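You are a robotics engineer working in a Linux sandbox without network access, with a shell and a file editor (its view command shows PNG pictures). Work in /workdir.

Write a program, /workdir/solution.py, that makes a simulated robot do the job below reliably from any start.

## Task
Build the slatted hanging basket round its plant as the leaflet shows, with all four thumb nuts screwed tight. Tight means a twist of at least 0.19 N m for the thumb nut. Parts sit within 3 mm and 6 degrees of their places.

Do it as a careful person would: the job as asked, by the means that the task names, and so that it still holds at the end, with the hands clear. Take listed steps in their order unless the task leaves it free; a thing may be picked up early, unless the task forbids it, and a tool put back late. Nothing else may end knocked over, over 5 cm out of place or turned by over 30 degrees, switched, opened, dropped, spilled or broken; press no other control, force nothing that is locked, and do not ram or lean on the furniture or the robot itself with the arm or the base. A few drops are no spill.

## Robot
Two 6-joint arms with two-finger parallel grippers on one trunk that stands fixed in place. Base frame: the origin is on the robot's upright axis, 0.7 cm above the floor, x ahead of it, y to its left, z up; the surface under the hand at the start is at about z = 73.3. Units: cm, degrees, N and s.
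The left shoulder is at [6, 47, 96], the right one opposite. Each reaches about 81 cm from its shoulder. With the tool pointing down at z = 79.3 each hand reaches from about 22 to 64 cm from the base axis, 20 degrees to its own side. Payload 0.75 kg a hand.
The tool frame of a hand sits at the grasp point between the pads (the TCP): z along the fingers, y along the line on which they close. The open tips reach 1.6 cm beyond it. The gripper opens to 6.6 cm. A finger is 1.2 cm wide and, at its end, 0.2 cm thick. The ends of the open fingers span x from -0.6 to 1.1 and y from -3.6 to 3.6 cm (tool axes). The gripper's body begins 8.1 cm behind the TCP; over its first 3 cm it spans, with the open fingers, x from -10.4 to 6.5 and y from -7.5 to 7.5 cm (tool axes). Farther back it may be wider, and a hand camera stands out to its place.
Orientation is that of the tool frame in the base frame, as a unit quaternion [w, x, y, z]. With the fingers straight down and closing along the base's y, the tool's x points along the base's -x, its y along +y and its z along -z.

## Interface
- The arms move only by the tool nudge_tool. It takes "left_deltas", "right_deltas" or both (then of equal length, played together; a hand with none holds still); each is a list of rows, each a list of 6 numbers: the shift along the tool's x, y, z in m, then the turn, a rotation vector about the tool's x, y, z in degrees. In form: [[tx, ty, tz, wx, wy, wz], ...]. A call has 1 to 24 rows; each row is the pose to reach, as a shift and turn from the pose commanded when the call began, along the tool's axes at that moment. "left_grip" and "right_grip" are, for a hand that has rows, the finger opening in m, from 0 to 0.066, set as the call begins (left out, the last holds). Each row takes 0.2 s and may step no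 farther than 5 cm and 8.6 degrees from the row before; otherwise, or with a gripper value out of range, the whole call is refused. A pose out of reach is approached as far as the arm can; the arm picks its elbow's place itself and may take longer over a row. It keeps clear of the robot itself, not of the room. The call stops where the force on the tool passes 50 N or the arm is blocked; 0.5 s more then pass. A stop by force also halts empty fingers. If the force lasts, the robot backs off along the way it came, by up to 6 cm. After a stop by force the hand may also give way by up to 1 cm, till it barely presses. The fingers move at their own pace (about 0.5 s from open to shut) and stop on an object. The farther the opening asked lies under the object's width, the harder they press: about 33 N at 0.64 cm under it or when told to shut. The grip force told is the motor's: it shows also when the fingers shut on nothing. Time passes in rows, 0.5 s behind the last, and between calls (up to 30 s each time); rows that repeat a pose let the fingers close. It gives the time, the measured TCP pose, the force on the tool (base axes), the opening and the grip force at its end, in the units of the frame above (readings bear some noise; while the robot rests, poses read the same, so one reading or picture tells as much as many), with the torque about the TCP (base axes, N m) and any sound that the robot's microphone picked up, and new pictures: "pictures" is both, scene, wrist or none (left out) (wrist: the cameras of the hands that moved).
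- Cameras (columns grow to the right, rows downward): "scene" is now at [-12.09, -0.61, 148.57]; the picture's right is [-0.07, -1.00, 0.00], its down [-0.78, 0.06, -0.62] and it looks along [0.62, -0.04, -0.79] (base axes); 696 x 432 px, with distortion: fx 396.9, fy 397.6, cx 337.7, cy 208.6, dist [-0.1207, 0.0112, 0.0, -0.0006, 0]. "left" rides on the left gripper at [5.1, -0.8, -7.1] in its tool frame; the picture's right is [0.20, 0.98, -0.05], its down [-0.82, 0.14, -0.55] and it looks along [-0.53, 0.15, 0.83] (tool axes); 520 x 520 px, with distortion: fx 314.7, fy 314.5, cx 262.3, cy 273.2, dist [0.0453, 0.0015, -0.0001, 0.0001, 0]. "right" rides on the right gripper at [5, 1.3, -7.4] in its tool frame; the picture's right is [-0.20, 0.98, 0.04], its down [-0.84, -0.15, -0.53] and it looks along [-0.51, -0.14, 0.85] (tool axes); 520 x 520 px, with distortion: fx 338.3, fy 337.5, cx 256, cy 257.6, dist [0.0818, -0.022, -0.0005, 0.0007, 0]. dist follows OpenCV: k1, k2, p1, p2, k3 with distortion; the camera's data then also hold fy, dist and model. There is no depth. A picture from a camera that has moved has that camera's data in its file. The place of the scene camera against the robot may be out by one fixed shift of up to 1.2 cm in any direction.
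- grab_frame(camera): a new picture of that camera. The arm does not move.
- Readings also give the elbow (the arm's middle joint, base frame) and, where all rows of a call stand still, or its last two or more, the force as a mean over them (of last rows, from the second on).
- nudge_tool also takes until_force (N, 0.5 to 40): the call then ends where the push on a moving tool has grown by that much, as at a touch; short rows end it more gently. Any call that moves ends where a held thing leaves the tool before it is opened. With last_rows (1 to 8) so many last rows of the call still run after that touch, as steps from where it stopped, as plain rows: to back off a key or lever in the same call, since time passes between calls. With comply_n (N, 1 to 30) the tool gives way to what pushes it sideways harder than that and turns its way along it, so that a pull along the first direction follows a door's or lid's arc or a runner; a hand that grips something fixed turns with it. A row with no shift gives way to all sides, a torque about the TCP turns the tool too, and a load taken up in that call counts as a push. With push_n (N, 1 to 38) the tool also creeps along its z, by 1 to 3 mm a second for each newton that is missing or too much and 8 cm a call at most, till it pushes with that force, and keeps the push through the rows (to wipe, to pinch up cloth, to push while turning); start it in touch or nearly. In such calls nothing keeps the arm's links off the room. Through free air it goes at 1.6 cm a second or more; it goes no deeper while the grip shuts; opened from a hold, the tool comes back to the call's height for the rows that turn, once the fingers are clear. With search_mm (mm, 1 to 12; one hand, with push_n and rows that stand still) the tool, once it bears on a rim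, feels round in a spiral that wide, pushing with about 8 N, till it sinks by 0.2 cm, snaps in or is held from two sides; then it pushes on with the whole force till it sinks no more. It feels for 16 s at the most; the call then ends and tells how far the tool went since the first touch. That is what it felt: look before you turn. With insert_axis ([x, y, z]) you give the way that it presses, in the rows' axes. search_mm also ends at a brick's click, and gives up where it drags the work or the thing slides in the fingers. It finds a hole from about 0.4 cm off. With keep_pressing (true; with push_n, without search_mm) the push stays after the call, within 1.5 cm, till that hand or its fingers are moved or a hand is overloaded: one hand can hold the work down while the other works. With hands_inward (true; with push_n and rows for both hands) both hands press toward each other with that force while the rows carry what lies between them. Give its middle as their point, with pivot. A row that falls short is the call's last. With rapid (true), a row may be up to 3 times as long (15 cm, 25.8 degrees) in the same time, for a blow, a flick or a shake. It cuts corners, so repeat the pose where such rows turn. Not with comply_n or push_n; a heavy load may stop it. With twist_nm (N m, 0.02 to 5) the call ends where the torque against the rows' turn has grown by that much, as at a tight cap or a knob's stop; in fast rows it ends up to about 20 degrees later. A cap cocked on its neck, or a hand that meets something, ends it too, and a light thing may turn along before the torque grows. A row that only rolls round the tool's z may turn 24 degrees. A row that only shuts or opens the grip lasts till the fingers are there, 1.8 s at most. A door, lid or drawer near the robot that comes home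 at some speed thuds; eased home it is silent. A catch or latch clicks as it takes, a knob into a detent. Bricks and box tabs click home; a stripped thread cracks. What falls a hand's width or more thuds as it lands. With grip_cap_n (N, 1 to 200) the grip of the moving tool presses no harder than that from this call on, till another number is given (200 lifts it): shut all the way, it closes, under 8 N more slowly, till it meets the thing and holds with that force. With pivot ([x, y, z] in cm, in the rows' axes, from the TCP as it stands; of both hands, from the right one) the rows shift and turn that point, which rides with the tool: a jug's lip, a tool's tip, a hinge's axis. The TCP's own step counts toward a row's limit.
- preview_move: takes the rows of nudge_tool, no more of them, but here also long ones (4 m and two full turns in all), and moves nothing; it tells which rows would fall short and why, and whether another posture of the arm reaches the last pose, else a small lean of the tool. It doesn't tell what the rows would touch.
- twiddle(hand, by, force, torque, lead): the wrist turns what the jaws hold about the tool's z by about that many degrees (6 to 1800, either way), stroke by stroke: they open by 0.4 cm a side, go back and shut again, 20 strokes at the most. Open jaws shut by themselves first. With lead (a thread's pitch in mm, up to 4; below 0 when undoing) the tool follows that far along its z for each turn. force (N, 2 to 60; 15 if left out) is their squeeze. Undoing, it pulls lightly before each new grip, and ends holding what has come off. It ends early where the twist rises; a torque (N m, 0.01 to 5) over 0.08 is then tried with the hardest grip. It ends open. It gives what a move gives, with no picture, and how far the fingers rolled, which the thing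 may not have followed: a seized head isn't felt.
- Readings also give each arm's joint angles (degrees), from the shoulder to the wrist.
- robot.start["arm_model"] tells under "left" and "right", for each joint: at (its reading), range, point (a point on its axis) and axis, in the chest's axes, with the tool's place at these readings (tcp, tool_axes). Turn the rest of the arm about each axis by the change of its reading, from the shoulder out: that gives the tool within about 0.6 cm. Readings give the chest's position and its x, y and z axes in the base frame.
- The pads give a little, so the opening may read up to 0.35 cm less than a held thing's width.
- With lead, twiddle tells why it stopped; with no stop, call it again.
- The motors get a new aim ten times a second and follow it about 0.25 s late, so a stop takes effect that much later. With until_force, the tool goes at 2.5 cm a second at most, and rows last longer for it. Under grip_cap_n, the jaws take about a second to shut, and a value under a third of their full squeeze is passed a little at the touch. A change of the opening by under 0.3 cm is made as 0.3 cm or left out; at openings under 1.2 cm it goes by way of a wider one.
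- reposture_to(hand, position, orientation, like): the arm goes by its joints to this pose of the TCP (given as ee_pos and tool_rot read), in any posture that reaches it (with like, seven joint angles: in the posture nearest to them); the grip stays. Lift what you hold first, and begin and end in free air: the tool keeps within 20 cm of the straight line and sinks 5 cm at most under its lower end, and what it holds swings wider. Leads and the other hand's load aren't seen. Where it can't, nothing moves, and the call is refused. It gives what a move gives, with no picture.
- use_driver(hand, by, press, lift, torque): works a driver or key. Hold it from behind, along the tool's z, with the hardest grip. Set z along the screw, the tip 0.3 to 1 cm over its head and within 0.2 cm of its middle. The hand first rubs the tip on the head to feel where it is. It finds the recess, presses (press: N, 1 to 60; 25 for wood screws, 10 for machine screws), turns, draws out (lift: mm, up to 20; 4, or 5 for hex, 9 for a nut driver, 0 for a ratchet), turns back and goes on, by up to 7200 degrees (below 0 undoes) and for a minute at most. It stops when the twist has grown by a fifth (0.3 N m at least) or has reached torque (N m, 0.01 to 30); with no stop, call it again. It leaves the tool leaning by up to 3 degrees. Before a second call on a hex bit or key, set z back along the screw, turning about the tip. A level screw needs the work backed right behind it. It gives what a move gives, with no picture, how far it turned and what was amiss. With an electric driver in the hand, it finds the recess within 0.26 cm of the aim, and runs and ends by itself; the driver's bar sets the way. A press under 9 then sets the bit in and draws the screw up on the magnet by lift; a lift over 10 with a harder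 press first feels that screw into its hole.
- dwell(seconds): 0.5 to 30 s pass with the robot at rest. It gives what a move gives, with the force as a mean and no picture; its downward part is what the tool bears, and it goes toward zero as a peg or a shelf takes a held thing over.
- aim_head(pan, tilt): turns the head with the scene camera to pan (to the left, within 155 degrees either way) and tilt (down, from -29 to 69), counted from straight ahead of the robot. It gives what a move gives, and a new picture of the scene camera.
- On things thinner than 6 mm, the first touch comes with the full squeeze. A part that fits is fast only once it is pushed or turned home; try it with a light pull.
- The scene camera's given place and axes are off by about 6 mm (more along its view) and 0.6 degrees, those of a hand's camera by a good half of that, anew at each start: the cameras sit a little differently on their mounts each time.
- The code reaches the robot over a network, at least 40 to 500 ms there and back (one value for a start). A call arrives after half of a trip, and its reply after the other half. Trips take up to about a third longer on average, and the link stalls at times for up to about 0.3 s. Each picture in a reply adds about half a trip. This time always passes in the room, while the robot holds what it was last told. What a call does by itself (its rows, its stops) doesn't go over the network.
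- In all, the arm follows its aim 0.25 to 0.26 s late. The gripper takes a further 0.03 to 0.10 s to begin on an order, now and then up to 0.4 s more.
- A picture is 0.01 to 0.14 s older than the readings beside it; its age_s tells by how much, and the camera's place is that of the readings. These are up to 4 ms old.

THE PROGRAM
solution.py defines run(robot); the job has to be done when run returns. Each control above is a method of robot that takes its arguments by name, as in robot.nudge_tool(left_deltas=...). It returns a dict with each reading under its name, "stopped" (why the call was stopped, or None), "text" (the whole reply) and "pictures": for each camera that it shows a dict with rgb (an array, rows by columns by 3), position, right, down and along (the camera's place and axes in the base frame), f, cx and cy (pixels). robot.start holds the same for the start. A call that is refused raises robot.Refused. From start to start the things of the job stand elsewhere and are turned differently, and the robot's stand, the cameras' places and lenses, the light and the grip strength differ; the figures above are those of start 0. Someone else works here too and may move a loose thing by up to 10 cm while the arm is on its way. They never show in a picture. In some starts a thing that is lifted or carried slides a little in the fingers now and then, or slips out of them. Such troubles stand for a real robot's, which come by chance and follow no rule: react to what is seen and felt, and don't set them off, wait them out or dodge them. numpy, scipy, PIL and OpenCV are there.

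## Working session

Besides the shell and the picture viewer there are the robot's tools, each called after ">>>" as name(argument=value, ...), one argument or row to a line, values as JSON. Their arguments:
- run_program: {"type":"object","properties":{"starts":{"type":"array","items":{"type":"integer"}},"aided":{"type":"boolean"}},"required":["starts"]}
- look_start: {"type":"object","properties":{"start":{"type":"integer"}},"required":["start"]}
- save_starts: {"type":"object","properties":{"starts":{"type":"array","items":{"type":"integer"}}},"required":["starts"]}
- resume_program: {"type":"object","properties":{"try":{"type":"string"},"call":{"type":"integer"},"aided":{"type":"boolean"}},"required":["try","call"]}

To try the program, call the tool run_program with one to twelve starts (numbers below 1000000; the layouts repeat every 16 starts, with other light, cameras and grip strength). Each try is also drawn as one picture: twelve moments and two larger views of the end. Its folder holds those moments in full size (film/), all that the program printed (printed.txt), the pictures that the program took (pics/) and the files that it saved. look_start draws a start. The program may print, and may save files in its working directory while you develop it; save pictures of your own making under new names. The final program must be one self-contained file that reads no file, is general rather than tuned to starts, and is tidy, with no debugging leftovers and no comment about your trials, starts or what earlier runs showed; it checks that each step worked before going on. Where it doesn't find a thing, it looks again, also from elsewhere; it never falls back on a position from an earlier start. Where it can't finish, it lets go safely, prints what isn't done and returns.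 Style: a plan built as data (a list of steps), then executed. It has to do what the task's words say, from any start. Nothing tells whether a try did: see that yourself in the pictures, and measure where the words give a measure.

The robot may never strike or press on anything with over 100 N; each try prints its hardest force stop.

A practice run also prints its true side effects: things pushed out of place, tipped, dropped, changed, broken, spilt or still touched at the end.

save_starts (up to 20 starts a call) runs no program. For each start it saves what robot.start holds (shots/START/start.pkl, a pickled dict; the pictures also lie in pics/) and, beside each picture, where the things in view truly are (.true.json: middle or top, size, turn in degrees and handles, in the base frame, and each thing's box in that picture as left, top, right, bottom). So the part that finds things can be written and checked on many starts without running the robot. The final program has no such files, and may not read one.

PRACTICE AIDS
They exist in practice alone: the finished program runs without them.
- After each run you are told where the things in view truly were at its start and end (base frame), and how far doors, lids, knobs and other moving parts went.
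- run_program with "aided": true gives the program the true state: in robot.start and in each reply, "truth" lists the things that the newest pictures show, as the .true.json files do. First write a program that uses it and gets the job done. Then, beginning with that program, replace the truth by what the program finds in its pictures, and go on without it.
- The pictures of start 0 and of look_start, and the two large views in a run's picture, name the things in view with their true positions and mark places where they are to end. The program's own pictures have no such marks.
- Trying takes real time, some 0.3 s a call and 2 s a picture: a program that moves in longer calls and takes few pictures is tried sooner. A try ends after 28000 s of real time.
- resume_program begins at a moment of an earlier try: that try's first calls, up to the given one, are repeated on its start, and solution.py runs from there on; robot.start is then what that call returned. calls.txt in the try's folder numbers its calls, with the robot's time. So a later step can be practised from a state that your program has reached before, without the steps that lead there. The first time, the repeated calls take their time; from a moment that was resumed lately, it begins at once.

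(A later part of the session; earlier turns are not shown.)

```bash
cd /workdir && cat src/00_head.py src/10_geometry.py src/20_arm.py
```

```text
"""Build the slatted hanging basket round its plant.

Lengths are in cm, angles in degrees, all places in the robot's base frame.
"""
import copy
import itertools
from dataclasses import dataclass, replace
from functools import cache, cached_property

import cv2
import numpy as np
from scipy import ndimage
from scipy.sparse import coo_matrix
from scipy.sparse.csgraph import connected_components
from scipy.spatial.transform import Rotation
import devlog as dev  # DEV


class Setback(Exception):
    """An attempt went wrong in a way that another attempt may put right."""


# ---------------------------------------------------------------- geometry

UP = np.array([0.0, 0.0, 1.0])


def rot_x(angle):
    c, s = np.cos(np.radians(angle)), np.sin(np.radians(angle))
    return np.array([[1, 0, 0], [0, c, -s], [0, s, c]])


def rot_y(angle):
    c, s = np.cos(np.radians(angle)), np.sin(np.radians(angle))
    return np.array([[c, 0, s], [0, 1, 0], [-s, 0, c]])


def rot_z(angle):
    c, s = np.cos(np.radians(angle)), np.sin(np.radians(angle))
    return np.array([[c, -s, 0], [s, c, 0], [0, 0, 1]])


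def from_rotvec(vector):
    return cv2.Rodrigues(np.radians(np.asarray(vector, float)))[0]


def to_rotvec(matrix):
    return Rotation.from_matrix(matrix).as_rotvec(degrees=True)


def norm(vectors):
    return np.linalg.norm(vectors, axis=-1)


def unit(vectors):
    return vectors / (norm(vectors)[..., None] + 1e-12)


def heading(vector):
    return float(np.degrees(np.arctan2(vector[1], vector[0])))


def wrap(angle, period=360.0):
    return (angle + period / 2) % period - period / 2


def circle(radius, z=0.0, count=24):
    angles = (np.arange(count) + 0.5) * 2 * np.pi / count
    return np.c_[radius * np.cos(angles), radius * np.sin(angles), np.full(count, z)]


class Pose:
    """A rigid frame: its origin p and the matrix R whose columns are its axes."""

    def __init__(self, p=(0, 0, 0), R=np.eye(3)):
        self.p, self.R = np.array(p, float), np.array(R, float)

    def __matmul__(self, other):
        return Pose(self.p + self.R @ other.p, self.R @ other.R)

    def __call__(self, points):
        return np.asarray(points, float) @ self.R.T + self.p

    @property
    def inverse(self):
        return Pose(-self.p @ self.R, self.R.T)

    @property
    def yaw(self):
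        return heading(self.R[:, 0])

    def shifted(self, shift):
        return Pose(self.p + shift, self.R)

    def raised(self, height):
        return self.shifted(UP * height)

    def nudged(self, change):
        """The pose after a shift and a turn (six numbers) along its own axes."""
        return self @ Pose(change[:3], from_rotvec(change[3:6]))

    def towards(self, other, share):
        turn = to_rotvec(self.R.T @ other.R) * share
        return Pose(self.p + (other.p - self.p) * share, self.R @ from_rotvec(turn))


FINGERS_DOWN = np.diag([-1.0, 1.0, -1.0])


# ---------------------------------------------------------------- pictures

class View:
    """A picture with its lens and the pose of the camera that took it."""

    def __init__(self, picture, arm=None):
        self.rgb = np.ascontiguousarray(picture["rgb"], np.uint8)
        self.f = float(picture["f"])
        self.matrix = np.array([[self.f, 0, picture["cx"]],
                                [0, picture.get("fy", self.f), picture["cy"]], [0, 0, 1]])
        self.dist = np.array(picture.get("dist", np.zeros(5)), float)
        axes = np.array([picture["right"], picture["down"], picture["along"]], float).T
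        self.pose = Pose(picture["position"], Rotation.from_matrix(axes).as_matrix())
        self.clear = np.ones(self.rgb.shape[:2], bool)
        if arm is not None:
            self.arm, self.side, self.motors, self.gap = arm, arm.side, arm.motors.copy(), arm.gap
            self.attach(arm)

    def attach(self, arm):
        """Take the camera's pose from the arm's calibration and blank out the fingers."""
        self.tool = arm.pose_at(self.motors)
        self.pose = self.tool @ arm.mount
        self.clear[:] = True
        for side in (-1, 1):
            self.blank(self.tool(finger_points(self.gap, side)), 13 if arm.calibrated else 61)

    def blank(self, points, margin=13):
        """Disregard what the convex body spanned by these points hides."""
        self.clear &= cv2.dilate(self.silhouette(points), np.ones((margin, margin), np.uint8)) == 0

    def in_tool_frame(self):
        twin = copy.copy(self)
        twin.pose = self.arm.mount
        return twin

    @cached_property
    def colour(self):
        """The picture, balanced against the table's paint."""
        return cv2.GaussianBlur((self.rgb * self.arm.balance).astype(np.float32), (0, 0), 0.6)

    def project(self, points):
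        local = (np.asarray(points, float) - self.pose.p) @ self.pose.R
        x, y = np.moveaxis(local[..., :2] / np.maximum(local[..., 2:], 0.3), -1, 0)
        k1, k2, p1, p2, k3 = self.dist
        r2 = np.minimum(x * x + y * y, 3.0)
        radial = 1 + r2 * (k1 + r2 * (k2 + r2 * k3))
        u = x * radial + 2 * p1 * x * y + p2 * (r2 + 2 * x * x)
        v = y * radial + 2 * p2 * x * y + p1 * (r2 + 2 * y * y)
        return np.stack([u, v], -1) * self.matrix.diagonal()[:2] + self.matrix[:2, 2]

    def local_rays(self, pixels):
        pixels = np.asarray(pixels, float)
        flat = cv2.undistortPointsIter(pixels.reshape(-1, 1, 2), self.matrix, self.dist, None, None,
                                       (cv2.TERM_CRITERIA_COUNT, 20, 0)).reshape(-1, 2)
        return unit(np.c_[flat, np.ones(len(flat))]).reshape(*pixels.shape[:-1], 3)

    def shows(self, pixels, border=2):
        """Which pixels lie inside the picture and beside the fingers."""
        rows, cols = self.clear.shape
        u, v = np.moveaxis(np.round(pixels).astype(int), -1, 0)
        inside = (u >= border) & (u < cols - border) & (v >= border) & (v < rows - border)
        return inside & self.clear[v.clip(0, rows - 1), u.clip(0, cols - 1)]

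    def silhouette(self, points):
        """Mask of the convex body spanned by these points."""
        mask = np.zeros(self.rgb.shape[:2], np.uint8)
        points = points[(points - self.pose.p) @ self.pose.R[:, 2] > 0.3]
        if len(points) > 2:
            pixels = np.round(self.project(points)).clip(-20000, 20000).astype(np.int32)
            cv2.fillConvexPoly(mask, cv2.convexHull(pixels), 1)
        return mask


def sample(image, pixels):
    """Interpolated values of an image on a two-dimensional array of pixel places."""
    return cv2.remap(image, np.asarray(pixels, np.float32), None, cv2.INTER_LINEAR,
                     borderMode=cv2.BORDER_REPLICATE)


# ---------------------------------------------------------------- arms

FINGERTIP = 1.6           # how far the tips reach beyond the grasp point
WIDE_OPEN, SHUT = 6.6, 0.08
WRIST_TO_TOOL = np.array([[0.0, 0, 1], [0, 1, 0], [-1, 0, 0]])
MOTOR_LOW = np.array([-100.0, -60, 24, -150, 8, -168])
MOTOR_HIGH = np.array([100.0, 69.3, 165, 150, 122, 168])
STIFFNESS = np.array([3.5, 3.5, 4.2, 1.0, 1.0, 0.25])      # of the motors, in N m for each degree
# A finger's cross-sections, from the tip back: z, lowest x, highest x, thickness.
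FINGER = np.array([[1.6, -0.6, 0.7, 0.2], [-1.4, -1.5, 1.6, 1.3],
                   [-4.8, -2.6, 2.6, 2.0], [-7.8, -2.3, 2.3, 2.2]])


@cache
def finger_points(gap, side):
    """Points on the surface of one finger, in the tool frame."""
    z = np.linspace(FINGER[-1, 0], FINGER[0, 0], 15)
    low, high, thick = (np.interp(z, FINGER[::-1, 0], FINGER[::-1, k]) for k in (1, 2, 3))
    return np.vstack([np.c_[low + (high - low) * across, side * (gap / 2 + thick * out), z]
                      for across in (0, 0.25, 0.5, 0.75, 1) for out in (0, 1)])


def box_points(xs, ys, zs, step=0.9):
    spans = [np.linspace(a, b, int(np.ceil((b - a) / step)) + 1) for a, b in (xs, ys, zs)]
    grid = np.stack(np.meshgrid(*spans, indexing="ij"), -1)
    shell = np.ones(grid.shape[:3], bool)
    shell[1:-1, 1:-1, 1:-1] = False
    return grid[shell]


class Arm:
    """One arm: its kinematics, its calibration and its moves, which make up for joint friction."""

    def __init__(self, robot, side):
        self.robot, self.side = robot, side
        self.inward = 1 if side == "right" else -1
        model = robot.start["arm_model"][side]
        points = np.array(model["point"]) + robot.start["chest position"]
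        self.shoulder = points[1]
        start = self._angles(model["at"])
        self.upper = (points[3] - points[1]) @ rot_z(start[0]) @ rot_y(start[1]) * [1, 0, 1]
        self.fore = norm(points[5] - points[3])
        self.hand = norm(np.subtract(model["tcp"], model["point"][5]))
        self.offsets = np.zeros(6)
        self.calibrated = False
        # Where a motor comes to rest against its aim after moving down (row 0) or up (row 1).
        self.lag = np.array([[0.15, 1.15, 0.6, 0.3, 0.3, 0.15], [-0.15, -0.7, -0.45, -0.2, -0.2, -0.15]])
        self.sense = np.zeros(6)
        self.read(robot.start)
        self.aim, self.anchored = self.motors.copy(), False
        self.mount = self.pose.inverse @ View(robot.start["pictures"][side]).pose
        self.body = np.vstack([box_points((-1.9, 1.9), (-7.5, 7.5), (-10.2, -7.8)),
                               box_points((-3, 3), (-3.5, 3.5), (-17, -9), 1.5),
                               box_points((-10.4, -3), (-2.2, 2.2), (-14, -10), 1.2),
                               box_points((-3, 1.4), (-1, 1), (-2, 0.4)) + self.mount.p])

    def _angles(self, reading):
        return np.delete(reading, 2) * [self.inward, 1, 1, self.inward, 1, self.inward]

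    def forward(self, joints):
        upper = rot_z(joints[0]) @ rot_y(joints[1])
        fore = upper @ rot_y(joints[2] - 90)
        hand = fore @ rot_x(joints[3]) @ rot_y(joints[4]) @ rot_x(joints[5])
        tip = self.shoulder + upper @ self.upper + fore[:, 0] * self.fore + hand[:, 0] * self.hand
        return Pose(tip, hand @ WRIST_TO_TOOL)

    def pose_at(self, motors):
        return self.forward(motors + self.offsets)

    @property
    def pose(self):
        return self.pose_at(self.motors)

    def solve(self, pose, margin=0.0):
        """The motor angles that put the tool at this pose, or None if it is out of reach."""
        wrist = pose.p - pose.R[:, 2] * self.hand - self.shoulder
        span, upper = norm(wrist), norm(self.upper)
        bend = (span ** 2 - upper ** 2 - self.fore ** 2) / (2 * upper * self.fore)
        if abs(bend) >= 1:
            return None
        crook = np.arctan2(self.upper[0], self.upper[2])
        rise = np.arccos((span ** 2 + upper ** 2 - self.fore ** 2) / (2 * span * upper))
        base = np.degrees([np.arctan2(wrist[1], wrist[0]),
                           np.arctan2(norm(wrist[:2]), wrist[2]) - rise - crook, np.arccos(bend) + crook])
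        m = (rot_z(base[0]) @ rot_y(base[1] + base[2] - 90)).T @ pose.R @ WRIST_TO_TOOL.T
        hand = np.degrees([np.arctan2(m[1, 0], -m[2, 0]), np.arccos(np.clip(m[0, 0], -1, 1)),
                           np.arctan2(m[0, 1], m[0, 2])])
        motors, margin = np.r_[base, hand] - self.offsets, margin * np.array([1, 0.5, 0.7, 1, 1.5, 1])
        if np.any(motors < MOTOR_LOW + margin) or np.any(motors > MOTOR_HIGH - margin):
            return None
        return motors

    def reach_to(self, point):
        return norm(np.asarray(point)[..., :2] - self.shoulder[:2])

    def forearm(self, motors):
        """Points along the arm's middle line from the wrist to the elbow."""
        joints, tool = motors + self.offsets, self.pose_at(motors)
        elbow = self.shoulder + rot_z(joints[0]) @ rot_y(joints[1]) @ self.upper
        return np.linspace(tool([0, 0, -self.hand]), elbow, 12)

    def jacobian(self, motors, point=(0, 0, 0)):
        """Shift of a point of the tool frame for one degree of each motor."""
        here = self.forward(motors)(point)
        return np.array([self.forward(motors + step)(point) - here for step in np.eye(6) * 0.01]).T * 100

    def read(self, reply):
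        """Take over a reply's readings; the tool's place refines the rounded joint angles."""
        rough = self._angles(reply[f"{self.side}_joint angles"])
        slope = self.jacobian(rough)
        miss = reply[f"{self.side}_ee_pos"] - self.forward(rough).p
        self.motors = rough + slope.T @ np.linalg.solve(slope @ slope.T + 0.15 * np.eye(3), miss)
        self.gap = reply[f"{self.side}_finger_gap"]
        self.force = np.array(reply[f"{self.side}_force"])
        self.twist = -self.forward(self.motors).R[:, 2] @ reply[f"{self.side}_ft_torque"]

    def send(self, aims, grip=None, look=False, **options):
        """Play a list of motor aims as rows. Returns the hand camera's view if one is asked for."""
        aims = list(aims)
        while aims:
            batch, aims = aims[:20], aims[20:]
            origin = self.forward(self.aim).inverse
            steps = [origin @ self.forward(aim) for aim in batch]
            call = {f"{self.side}_deltas": [np.r_[s.p / 100, to_rotvec(s.R)].tolist() for s in steps]}
            if grip is not None:
                call[f"{self.side}_grip"] = float(np.clip(grip, 0, WIDE_OPEN)) / 100
            if look and not aims:
                call["pictures"] = "wrist"
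            reply = self.robot.nudge_tool(**call, **options)
            self.read(reply)
            self.aim = batch[-1].copy()
            if reply["stopped"]:
                self.aim, self.anchored = self.motors.copy(), False
                raise Setback(f"the {self.side} arm was stopped: {reply['stopped']}")
        return View(reply["pictures"][self.side], self) if look else None

    def anchor(self):
        """In free air, give the arm an absolute aim, so that later rows start from a known pose."""
        if not self.anchored:
            motors = np.clip(self.motors, MOTOR_LOW, MOTOR_HIGH)
            pose = self.forward(motors)
            like = np.insert(motors * [self.inward, 1, 1, self.inward, 1, self.inward], 2, 0)
            quaternion = np.roll(Rotation.from_matrix(pose.R).as_quat(), 1)
            reply = self.robot.reposture_to(hand=self.side, position=pose.p.tolist(),
                                            orientation=quaternion.tolist(), like=like.tolist())
            self.read(reply)
            self.aim, self.anchored = motors, not reply["stopped"]

    def _lead(self, sense):
        """How far each aim must lie ahead for a motor that moves in this sense (0: rests)."""
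        return -(self.lag[0] * (1 - sense) + self.lag[1] * (1 + sense)) / 2

    def follow(self, path, hold=0, learn=True, **options):
        """Move along a list of motor angles, one to a row."""
        path = np.array([self.motors, *path])
        travel = np.abs(np.diff(path, axis=0)).sum(0)
        aims = []
        for before, after in zip(path, path[1:]):
            self.sense = np.where(np.abs(after - before) > 1e-4, np.sign(after - before), self.sense) * (travel > 0.03)
            aims += self._between(aims[-1] if aims else self.aim, after + self._lead(self.sense), 4.8, 8.4)
        view = self.send(aims + aims[-1:] * hold, **options)
        if learn:
            last_run = (path[-1] - np.where(self.sense > 0, path.min(0), path.max(0))) * self.sense
            moved = np.abs(self.motors - path[0]) > 0.05
            for joint in np.flatnonzero((last_run > 0.03) & (self.sense != 0)):
                miss = np.clip(self.motors[joint] - path[-1, joint], -0.6, 0.6)
                self.lag[int(self.sense[joint] > 0), joint] += (0.35 if moved[joint] else 0.6) * miss
        return view

    def _between(self, start, end, shift, turn):
        """Motor angles from start (left out) to end in steps of at most this shift and turn."""
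        count = 1
        while True:
            path = [start + (end - start) * k / count for k in range(count + 1)]
            poses = [self.forward(motors) for motors in path]
            worst = max(max(norm(b.p - a.p) / shift, norm(to_rotvec(a.R.T @ b.R)) / turn)
                        for a, b in zip(poses, poses[1:]))
            worst = max(worst, np.abs(end - start).max() / count / 12)
            if worst <= 1:
                return path[1:]
            count = max(count + 1, int(count * worst))

    def reach(self, pose):
        motors = self.solve(pose)
        if motors is None:
            raise Setback(f"a pose is out of the {self.side} arm's reach")
        return motors

    def line(self, start, end, step):
        """Motor angles along a straight line of the tool."""
        count = max(1, int(np.ceil(max(norm(end.p - start.p) / step, norm(to_rotvec(start.R.T @ end.R)) / 7))))
        return [self.reach(start.towards(end, (k + 1) / count)) for k in range(count)]

    def sweep(self, start, end):
        """Motor angles along the joints' shortest way, with a pause at its start so that no corner is cut."""
        return [start] + self._between(start, end, 3.4, 7.5)

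    def level_sweep(self, start, end):
        """Like sweep, but by way of a pose in which a load is as level as at both ends."""
        middle, turn = (start + end) / 2, self.pose_at(start).towards(self.pose_at(end), 0.5).R
        stops = [self.solve(Pose(self.pose_at(middle).p, rot_z(yaw) @ turn)) for yaw in (0, 180)]
        stop = min((stop for stop in stops if stop is not None), key=lambda stop: norm(stop - middle), default=middle)
        return self.sweep(start, stop) + self.sweep(stop, end)

    def staged_sweep(self, start, end):
        """Like sweep, but the hand rolls before the arm sets out."""
        stop = np.r_[start[:5], end[5]]
        return self.sweep(start, stop) + self.sweep(stop, end)

    def way(self, start, pose):
        """Motor angles to a pose: along a straight line if the arm can follow one."""
        try:
            return [start] + self.line(self.pose_at(start), pose, 2.5)
        except Setback:
            return self.sweep(start, self.reach(pose))

    def slide(self, *poses, step=2.5, **options):
        """Move the tool in straight lines through these poses."""
        path = []
        for start, end in zip((self.pose, *poses), poses):
            path += self.line(start, end, step)
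        return self.follow(path, **options)

    def swing(self, pose, **options):
        """Move to a pose by the joints' shortest way."""
        return self.follow(self.sweep(self.motors, self.reach(pose))[1:], **options)

    def settle(self, pose, tolerance, points=((0, 0, 0),), slack=0.15, tries=10):
        """Correct until these tool points lie within tolerance sideways, and within slack in height."""
        wanted = self.reach(pose)
        weights = np.tile([1 / tolerance, 1 / tolerance, 1 / slack], len(points))
        slope = np.vstack([self.jacobian(wanted + self.offsets, point) for point in points]) * weights[:, None]
        for attempt in range(tries + 1):
            miss = pose(points) - self.pose(points)
            error = wanted - self.motors
            if norm(miss[:, :2]).max() < tolerance and np.abs(miss[:, 2]).max() < slack and np.abs(error).max() < 1.2:
                return True
            if attempt < tries:
                self.follow([self.motors + self._fewest_motors(slope, miss.ravel() * weights, error)], hold=1)
        return False

    @staticmethod
    def _fewest_motors(slope, miss, error):
        """The correction with the least expected miss: each motor that moves adds its own scatter."""
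        scatter = np.array([0.07, 0.1, 0.1, 0.16, 0.16, 0.12])
        slope, miss = np.vstack([slope, np.eye(6) / 0.9]), np.r_[miss, error / 0.9]
        best, least = error, np.inf
        for used in itertools.product((False, True), repeat=6):
            used = np.array(used)
            if used.any():
                step = np.zeros(6)
                step[used] = np.linalg.lstsq(slope[:, used], miss, rcond=None)[0]
                likely = np.sign(step) * np.maximum(np.abs(step), 1.5 * scatter)
                cost = np.sum((slope @ likely - miss) ** 2) + np.sum((slope * scatter * used) ** 2)
                if cost < least:
                    best, least = step, cost
        return best

    def rest(self, rows=1, **options):
        """Hold still, to work the fingers or to take a picture."""
        return self.send([self.aim] * rows, **options)

    def roll(self, angle, **options):
        """Turn the last joint alone to this angle."""
        angles = np.linspace(self.aim[5], angle, int(abs(angle - self.aim[5]) / 23.5) + 2)[1:]
        return self.send([np.r_[self.aim[:5], value] for value in angles], **options)

    def press(self, force):
        """Push with this force (N) on whatever keeps the tool where it is."""
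        torques = self.jacobian(self.motors + self.offsets).T @ force * np.degrees(0.01)
        self.sense[:] = 0
        aim = self.motors + self._lead(self.sense) + torques / STIFFNESS
        aim[5] = self.motors[5]
        self.send([(self.aim + aim) / 2, aim])

    def above(self, bearing, radius, height, yaw=0.0, pitch=0.0, roll=0.0):
        """A pose with the fingers about downward, given round the shoulder; angles count inward."""
        facing = rot_z(self.inward * bearing)
        turn = rot_z(self.inward * yaw) @ rot_y(-pitch) @ rot_x(self.inward * roll)
        return Pose(self.shoulder * [1, 1, 0] + facing @ [radius, 0, height], facing @ turn @ FINGERS_DOWN)
```

```bash
cd /workdir && cat src/30_calib.py src/40_parts.py
```

```text
# ---------------------------------------------------------------- calibration

# Views round each shoulder: bearing, radius, height, yaw, pitch, roll.
SURVEY_VIEWS = [
    (-12, 40, 103, 20, -8, 0), (12, 42, 104, 65, 0, 12), (35, 42, 101, 35, -12, 0), (58, 40, 104, 10, -10, 0),
    (55, 34, 103, -35, 0, 0), (30, 27, 102, -95, -12, 0), (40, 34, 102, -115, -12, 0), (45, 44, 101, -75, 5, 12),
    (28, 46, 103, -10, 5, -20), (15, 40, 102, -55, -5, -12), (40, 28, 106, 0, -10, 18), (20, 30, 101, 10, 8, -18),
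    (5, 40, 101, 15, -18, 0), (0, 27, 104, -15, -5, 18), (-10, 27, 102, 130, -12, 0), (-30, 27, 102, 130, -12, 0),
    (-22, 36, 101, 50, 0, -15), (-38, 31, 106, -35, 0, 0), (-28, 27, 104, 0, -8, 0)]


def feature_tracks(views):
    """Features seen in several views: for each sighting its view, its track and its ray."""
    sift = cv2.SIFT_create(1400, contrastThreshold=0.01, enable_precise_upscale=True)
    rays, codes = [], []
    for view in views:
        grey = cv2.cvtColor(view.rgb, cv2.COLOR_RGB2GRAY)
        spots, code = sift.detectAndCompute(grey, view.clear.astype(np.uint8))
        rays.append(view.local_rays([spot.pt for spot in spots]))
        codes.append(np.sqrt(code / code.sum(1, keepdims=True)))
    first = np.cumsum([0] + [len(r) for r in rays])
    links = []
    for i, j in itertools.combinations(range(len(views)), 2):
        alike = codes[i] @ codes[j].T
        own = np.arange(len(alike))
        match, best = alike.argmax(1), alike.max(1)
        mutual = best >= alike.max(0)[match]
        alike[own, match] = 0
        a = own[mutual & (1 - best < 0.6 * (1 - alike.max(1)))]
        if len(a) < 14:
            continue
        flat = [r[:, :2] / r[:, 2:] for r in (rays[i][a], rays[j][match[a]])]
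        agree = cv2.findEssentialMat(*flat, np.eye(3), cv2.RANSAC, 0.99, 1.2 / views[i].f, 150)[1]
        if agree is not None and agree.sum() >= 12:
            a = a[agree.ravel() > 0]
            links.append(np.c_[first[i] + a, first[j] + match[a]])
    if not links:
        raise Setback("the hand cameras' pictures have nothing in common")
    links = np.vstack(links)
    graph = coo_matrix((np.ones(len(links)), links.T), shape=(first[-1], first[-1]))
    track = connected_components(graph, directed=False)[1]
    seen_in = np.repeat(np.arange(len(views)), np.diff(first))
    sightings = np.bincount(track)
    distinct = np.bincount(np.unique(np.c_[track, seen_in], axis=0)[:, 0])
    keep = ((sightings >= 2) & (sightings == distinct))[track]
    return seen_in[keep], np.unique(track[keep], return_inverse=True)[1], np.vstack(rays)[keep]


def calibrate(arms, views):
    """Find the joints' zero errors and the hand cameras' seats. Returns the table's height."""
    seen_in, track, rays = feature_tracks(views)
    gather = coo_matrix((np.ones(len(track)), (track, np.arange(len(track))))).tocsr()
    spread = np.tile([0.5, 0.6, 0.8, 3, 3, 3, 0.3, 0.3, 0.3, 0.25, 0.25, 0.25], len(arms))

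    def triangulate(errors, weights):
        errors = dict(zip(arms, errors.reshape(-1, 12)))
        poses = [arms[v.side].forward(v.motors + errors[v.side][:6]) @ arms[v.side].mount.nudged(errors[v.side][6:])
                 for v in views]
        origins = np.array([pose.p for pose in poses])[seen_in]
        along = np.einsum("nij,nj->ni", np.array([pose.R for pose in poses])[seen_in], rays)
        across = (np.eye(3) * 1.000001 - along[:, :, None] * along[:, None]) * weights[:, None, None] ** 2
        points = np.linalg.solve((gather @ across.reshape(-1, 9)).reshape(-1, 3, 3),
                                 (gather @ np.einsum("nij,nj->ni", across, origins))[..., None])[..., 0]
        sight = points[track] - origins
        return points, (unit(sight) - along) * views[0].f, norm(sight)

    errors, trust, distance = np.zeros(len(spread)), np.ones(len(track)), np.full(len(track), 40.0)
    for blur in (30, 15, 8, 4, 2, 1, 1, 0.6, 0.6, 0.6, 0.6, 0.6):
        points, miss, distance = triangulate(errors, trust / distance)
        trust = (distance > 12) / (1 + (norm(miss) / blur / 2) ** 2) + 1e-4
        sound = (gather @ (trust > 0.6) >= 3) & (np.abs(points[:, 2] - 74) < 4) & (np.abs(points[:, 1]) < 75)
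        heights = points[sound, 2]
        if len(heights) < 15:
            raise Setback("too little of the table was recognised")
        table = heights[np.exp(-((heights[:, None] - heights) / 0.2) ** 2).sum(1).argmax()]
        level = sound * (blur <= 1) * 3 / (1 + ((points[:, 2] - table) / 0.2) ** 2) + 1e-9

        def residuals(trial):
            places, off, _ = triangulate(trial, trust / distance)
            uneven = places[:, 2] - np.average(places[:, 2], weights=level ** 2)
            return np.r_[(off * trust[:, None]).ravel(), uneven * level, trial / spread]

        now = residuals(errors)
        slope = np.array([residuals(errors + step) - now for step in np.eye(len(errors)) * 1e-3]).T * 1e3
        errors -= np.linalg.solve(slope.T @ slope, slope.T @ now)
    table = np.average(triangulate(errors, trust / distance)[0][:, 2], weights=level ** 2)
    for arm, own in zip(arms.values(), errors.reshape(-1, 12)):
        arm.offsets, arm.mount, arm.calibrated = own[:6], arm.mount.nudged(own[6:]), True
    for view in views:
        view.attach(arms[view.side])
    return float(table)


# ---------------------------------------------------------------- the kit

# Sizes at scale 1. A part's frame lies in the middle of its underside, with x along its length.
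SIZE = {"brown": (15, 1.8, 1.6), "white": (15, 1.8, 1.6), "strap": (14, 1.8, 0.3),
        "nut": (2.46, 2.46, 1.58), "plant": (5.6, 5.6, 8.8), "floor": (15, 15, 2.6), "rods": (12, 12, 13.7)}
NAMES = {"brown": "a brown slat", "white": "a white slat", "strap": "a strap", "nut": "a nut",
         "plant": "the plant", "floor": "the basket's floor"}
SLATS = ("brown", "white")
# The tilts at which a fallen part may lie, each with the tilt at which it is set down to right it.
TOPPLED = {"brown": {90: 40}, "white": {90: 40}, "strap": {99: 22}, "nut": {180: 98, 90: 10}}
ROD = 6.0                 # rods and holes stand this far from the middle
ROD_TOP = 13.7
RING_RADIUS, RING_TOP = 2.55, 3.6
LOOP_LEG, LOOP_TOP, WIRE = 1.8, 4.8, 0.5
HUB_RADIUS, HUB_TOP = 0.68, 0.48
PLANT_TOP, POT_FOOT = 17.0, 2.19
BOARDS = (-6, -3, 0, 3, 6)
CORNERS = np.array([[1, 1, 0], [-1, 1, 0], [-1, -1, 0], [1, -1, 0]]) * ROD

# The room that things take up, as rounded prisms: x, y, half length, half width, radius, foot, top.
RODS = [(x, y, 0, 0, 0.3, 2.6, ROD_TOP) for x, y, _ in CORNERS]
PRISMS = {"brown": [(0, 0, 7.4, 0.8, 0.1, 0, 1.6)], "white": [(0, 0, 7.4, 0.8, 0.1, 0, 1.6)],
          "strap": [(0, 0, 6.9, 0.8, 0.1, 0, 0.3), (0, 0, 1.8, 0, 0.25, 0, 3.6), (0, 0, 1.2, 0, 0.25, 0, LOOP_TOP)],
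          "nut": [(0, 0, 0, 0, HUB_RADIUS, 0, HUB_TOP), (0, 0, 0, 0, 1.25, HUB_TOP, 1.58)],
          "plant": [(0, 0, 0, 0, 2.4, 0, 4), (0, 0, 0, 0, 2.8, 4, PLANT_TOP)],
          "floor": [(0, 0, 7.4, 7.4, 0.1, 0, 2.6), (0, 0, 0, 0, RING_RADIUS, 0, RING_TOP), *RODS],
          "rods": RODS,
          "basket": [(0, 0, 7.4, 7.4, 1, 0, ROD_TOP + 0.5), (0, 0, 0, 0, 3.8, 0, 3 + PLANT_TOP),
                     (0, 0, 1.8, ROD, 1.2, 0, 12.2 + LOOP_TOP)]}


def block(length, width, low, high, x=0.0, y=0.0):
    return np.array([CORNERS / ROD * [length / 2, width / 2, 0] * full + [x, y, z]
                     for full, z in ((0, low), (1, low), (1, high), (0, high))])


def turned(profile, x=0.0, count=24):
    return np.array([circle(radius, z, count) + [x, 0, 0] for radius, z in profile])


def edges_of(rings, step):
    """Points on the edges of a surface given as rings of corners: place, direction and both faces' normals."""
    after = np.roll(rings, -1, 1)
    faces = unit(np.cross(after[1:] - rings[:-1], rings[1:] - after[:-1]))
    edges = np.vstack([np.stack([rings[1:-1], after[1:-1], faces[:-1], faces[1:]], 2).reshape(-1, 4, 3),
                       np.stack([rings[:-1], rings[1:], faces, np.roll(faces, 1, 1)], 2).reshape(-1, 4, 3)])
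    points = []
    for start, end, one, other in edges[np.sum(edges[:, 2] * edges[:, 3], 1) < 0.999]:
        count = int(np.ceil(np.sqrt(norm(end - start) / step) * 1.5 - 0.6))
        points += [[start + (end - start) * (k + 0.5) / count, unit(end - start), one, other] for k in range(count)]
    return np.array(points)


@cache
def model_edges(kind):
    length, width, height = SIZE[kind]
    if kind == "floor":
        points = np.vstack([edges_of(block(length, 1.8, height / 2, height, y=y)[1:], 0.25) for y in BOARDS])
        return points[norm(points[:, 0, :2]) > 3.6]
    if kind == "rods":
        rod = turned([*((0.3, z) for z in (2.6, 5.8, 9, 11, 12.2, 13, ROD_TOP - 0.07)), (0.23, ROD_TOP), (0, ROD_TOP)])
        return np.vstack([edges_of(rod + corner, 0.03) for corner in CORNERS])
    if kind == "nut":
        head = [(0, HUB_TOP), (length / 2, HUB_TOP), (length / 2, height), (0.31, height), (0.31, height - 0.03)]
        hub = [(0.31, 0.03), (0.31, 0), (HUB_RADIUS, 0), (HUB_RADIUS, HUB_TOP)]
        return np.vstack([edges_of(turned(head), 0.15), edges_of(turned(hub), 0.05)])
    if kind == "plant":
        rim = [(2.8, 6.71), (2.82, height), (2.62, height), (2.62, height - 0.01)]
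        return edges_of(turned([(0, 0), (POT_FOOT, 0), (2.72, 6.7), *rim], count=36), 0.1)
    edges = [edges_of(block(length, width, 0, height), 0.04)]
    bore = [(0.6, height), (0.5, height), (0.37, height - 0.17), (0.37, height - 0.2)]
    if kind == "strap":
        bore = [(0.6, height), (0.38, height), (0.38, height - 0.03)]
        wire, bend = circle(WIRE / 2, 0, 18) - [LOOP_LEG, 0, 0], LOOP_TOP - LOOP_LEG - WIRE / 2
        arch = [wire @ rot_y(angle).T + UP * bend for angle in range(0, 181, 15)]
        edges.append(edges_of(np.array([wire + UP * height, *arch, arch[-1] + UP * (height - bend)]), 0.08))
    return np.vstack(edges + [edges_of(turned(bore, x), 0.2) for x in (-ROD, ROD)])


@dataclass(eq=False)
class Part:
    kind: str
    pose: Pose
    scale: float
    built: bool = False
    view: View = None       # the close view that it was last measured in
    twists: tuple = (0.0,)  # what the wrist has felt in turning it

    @property
    def size(self):
        return np.array(SIZE[self.kind]) * self.scale

    def at(self, points):
        """Where points of the scale-1 model are."""
        return self.pose(np.asarray(points, float) * self.scale)

    def varied(self, change):
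        """A copy, shifted and turned in its own axes and scaled (seven numbers)."""
        return replace(self, pose=self.pose.nudged(change), scale=self.scale * (1 + change[6]))

    @property
    def tilt(self):
        """Which way it lies: 0 if it is upright, else one of the tilts in TOPPLED."""
        angle = np.degrees(np.arccos(np.clip(self.pose.R[2, 2], -1, 1)))
        return min((0, *TOPPLED.get(self.kind, ())), key=lambda tilt: abs(tilt - angle))

    @property
    def foot(self):
        """The place under its middle."""
        return np.r_[self.pose(UP * self.size[2] / 2)[:2], self.skin()[:, 2].min()]

    def lying(self, foot, yaw, tilt):
        """A copy that lies at this place, tilted about its length."""
        moved = replace(self, pose=Pose(foot, rot_z(yaw) @ rot_x(tilt)))
        return replace(self, pose=moved.pose.shifted(foot - moved.foot))

    @property
    def grasps(self):
        return fallen_grasps(self.kind, self.scale, self.tilt) if self.tilt else grasps_of(self.kind, self.scale)

    def skin(self):
        return self.at(model_skin(self.kind))


@cache
def model_skin(kind):
    """Points all over a part's surface."""
    return np.vstack([box_points((x - a - r, x + a + r), (y - b - r, y + b + r), (low, high), 1.2) if a else
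                      np.vstack([circle(r, z, int(3 + 3 * r)) + [x, y, 0] for z in np.linspace(low, high, 8)])
                      for x, y, a, b, r, low, high in PRISMS[kind]])


@dataclass(eq=False)
class Grasp:
    tool: Pose              # in the part's frame
    width: float
    opening: float
    approach: float         # length of the straight way in, along the fingers
    cost: float
    builds: bool            # whether the part can be built in with it or, if it has fallen over, righted


ROLLS = (0, -12, 12, -24, 24, -32, 32)      # sideways leans of the hand, for what lies far off
LAST_RESORT = 7                             # the cost of grasps that no plan counts on


def grasp_at(contact, width, play, sole, yaw, lean, roll=0, cost=0.0, builds=False, approach=3.0, beyond=1.8):
    """A grasp at a point of a part, with the fingertips staying above the height of sole."""
    turn = rot_z(yaw) @ rot_x(roll) @ rot_y(-lean) @ FINGERS_DOWN
    opening = min(width + 2 * play, WIDE_OPEN)
    room = contact[2] - sole - 0.65 * abs(turn[2, 0]) - (opening / 2 + 0.2) * abs(turn[2, 1])
    beyond = min(beyond, room / -turn[2, 2])
    return Grasp(Pose(contact + turn[:, 2] * (beyond - FINGERTIP), turn), width, opening, approach,
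                 cost + abs(lean) / 30 + abs(roll) / 8, builds)


@cache
def grasps_of(kind, scale):
    """The ways to take an upright part, the best first."""
    def point(x, y, z):
        return np.array([x, y, z]) * scale

    width = SIZE[kind][1] * scale
    if kind in SLATS:
        grasps = [grasp_at(rot_z(yaw) @ point(x, 0, 0.9), width, 0.5 if roll else 0.7, 0.15 if roll else 0.35,
                           yaw, lean, roll, cost=-min(lean, 8) / 15, builds=x == -4.3 and not roll and lean <= 32)
                  for yaw in (0, 180) for x in (-4.3, 0, 4.3) for lean in (-20, -10, 0, 8, 16, 24, 32, 42)
                  for roll in ROLLS]
    elif kind == "strap":
        leans = (-20, -10, 0, 10, 20, 30, 40, 48)
        grasps = [grasp_at(point(0, 0, 4.3), WIRE * scale, 0.5, 1.0, yaw, lean, roll, builds=not roll and lean <= 20)
                  for yaw in (0, 180) for lean in leans for roll in (0, -12, 12, -24, 24)]
        grasps += [grasp_at(point(0, 0, 2.6), (2 * LOOP_LEG + WIRE) * scale, 0.9, 1.0, yaw + skew, lean,
                            cost=0.5 + abs(skew) / 10, approach=4.5)
                   for yaw in (-90, 90) for skew in (0, -15, 15) for lean in leans]
        grasps += [grasp_at(point(x, 0, 2.0), WIRE * scale, 0.45, 0.6, yaw + skew, lean,
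                            cost=3 + abs(skew) / 40, beyond=0.9)
                   for x in (-LOOP_LEG, LOOP_LEG) for yaw in (-90, 90)
                   for skew in range(-40, 41, 10) for lean in (40, 48)]
    elif kind == "nut":
        grasps = [grasp_at(point(0, 0, 1.05), width, 0.7, 0.45 - abs(lean) / 250, yaw, lean, builds=not lean)
                  for yaw in range(0, 360, 15) for lean in (-30, -15, 0, 12, 22, 32, 42)]
        grasps += [grasp_at(point(0, 0, 1.15), width, 0.7, 0, yaw, lean, cost=1, beyond=0.45)
                   for yaw in range(0, 360, 10) for lean in (44, 50)]
        grasps += [grasp_at(point(0, 0, 1.15), width, 0.45, 0.1, yaw, lean, roll, cost=LAST_RESORT, beyond=0.5)
                   for yaw in range(5, 360, 10) for lean in range(-48, 49, 12) for roll in ROLLS[:3]]
    elif kind == "plant":
        grasps = [grasp_at(point(0, 0, 8.0), width, 1.0, 0, yaw, lean, builds=True, approach=6.5, beyond=1.3)
                  for yaw in range(0, 360, 10) for lean in (42, 50, 60)]
    else:
        grasps = [grasp_at(point(0, 0, 3.2), 2 * RING_RADIUS * scale, 1.0, 2.8 * scale, yaw, lean, approach=4.5)
                  for yaw in range(0, 360, 15) for lean in (-8, 0, 8, 16)]
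        grasps += [grasp_at(point(x, y, 11.5), 0.6 * scale, 0.8, 0, yaw, lean, cost=5, approach=5.5, beyond=2.2)
                   for x, y, _ in CORNERS for yaw in range(0, 360, 20) for lean in (0, 15, 25)]
    return sorted(grasps, key=lambda grasp: grasp.cost)


@cache
def fallen_grasps(kind, scale, tilt):
    """The ways to take a part that has fallen over."""
    part = Part(kind, Pose(), scale).lying(np.zeros(3), 0, tilt)
    _, width, height = part.size
    grasps = []
    if kind not in SLATS:
        level = 2.2 if kind == "strap" else 0.8 if tilt == 180 else 1.05
        across = (2 * LOOP_LEG + WIRE) * scale if kind == "strap" else width
        grasps += [grasp_at(part.at(UP * level), across, 0.7, 0.25 + lean / 250, yaw, lean,
                            builds=(yaw, lean) == (270, -45), beyond=0.6)
                   for yaw in (range(0, 360, 30) if tilt == 180 else (90, 270)) for lean in (0, 15, -22, 30, -45)]
    if kind != "nut":
        grasps += [grasp_at(np.array([x, 0, 1.35]) * scale, height, 0.5, 0, yaw, lean, roll, cost=abs(x) / 2,
                            builds=kind in SLATS and not roll, beyond=0.45 + abs(roll) / 80)
                   for roll in ROLLS for x in (0, -4.3, 4.3) for yaw in (0, 180) for lean in (0, 15, -15, 30)]
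    return [replace(grasp, tool=part.pose.inverse @ grasp.tool) for grasp in grasps]
```

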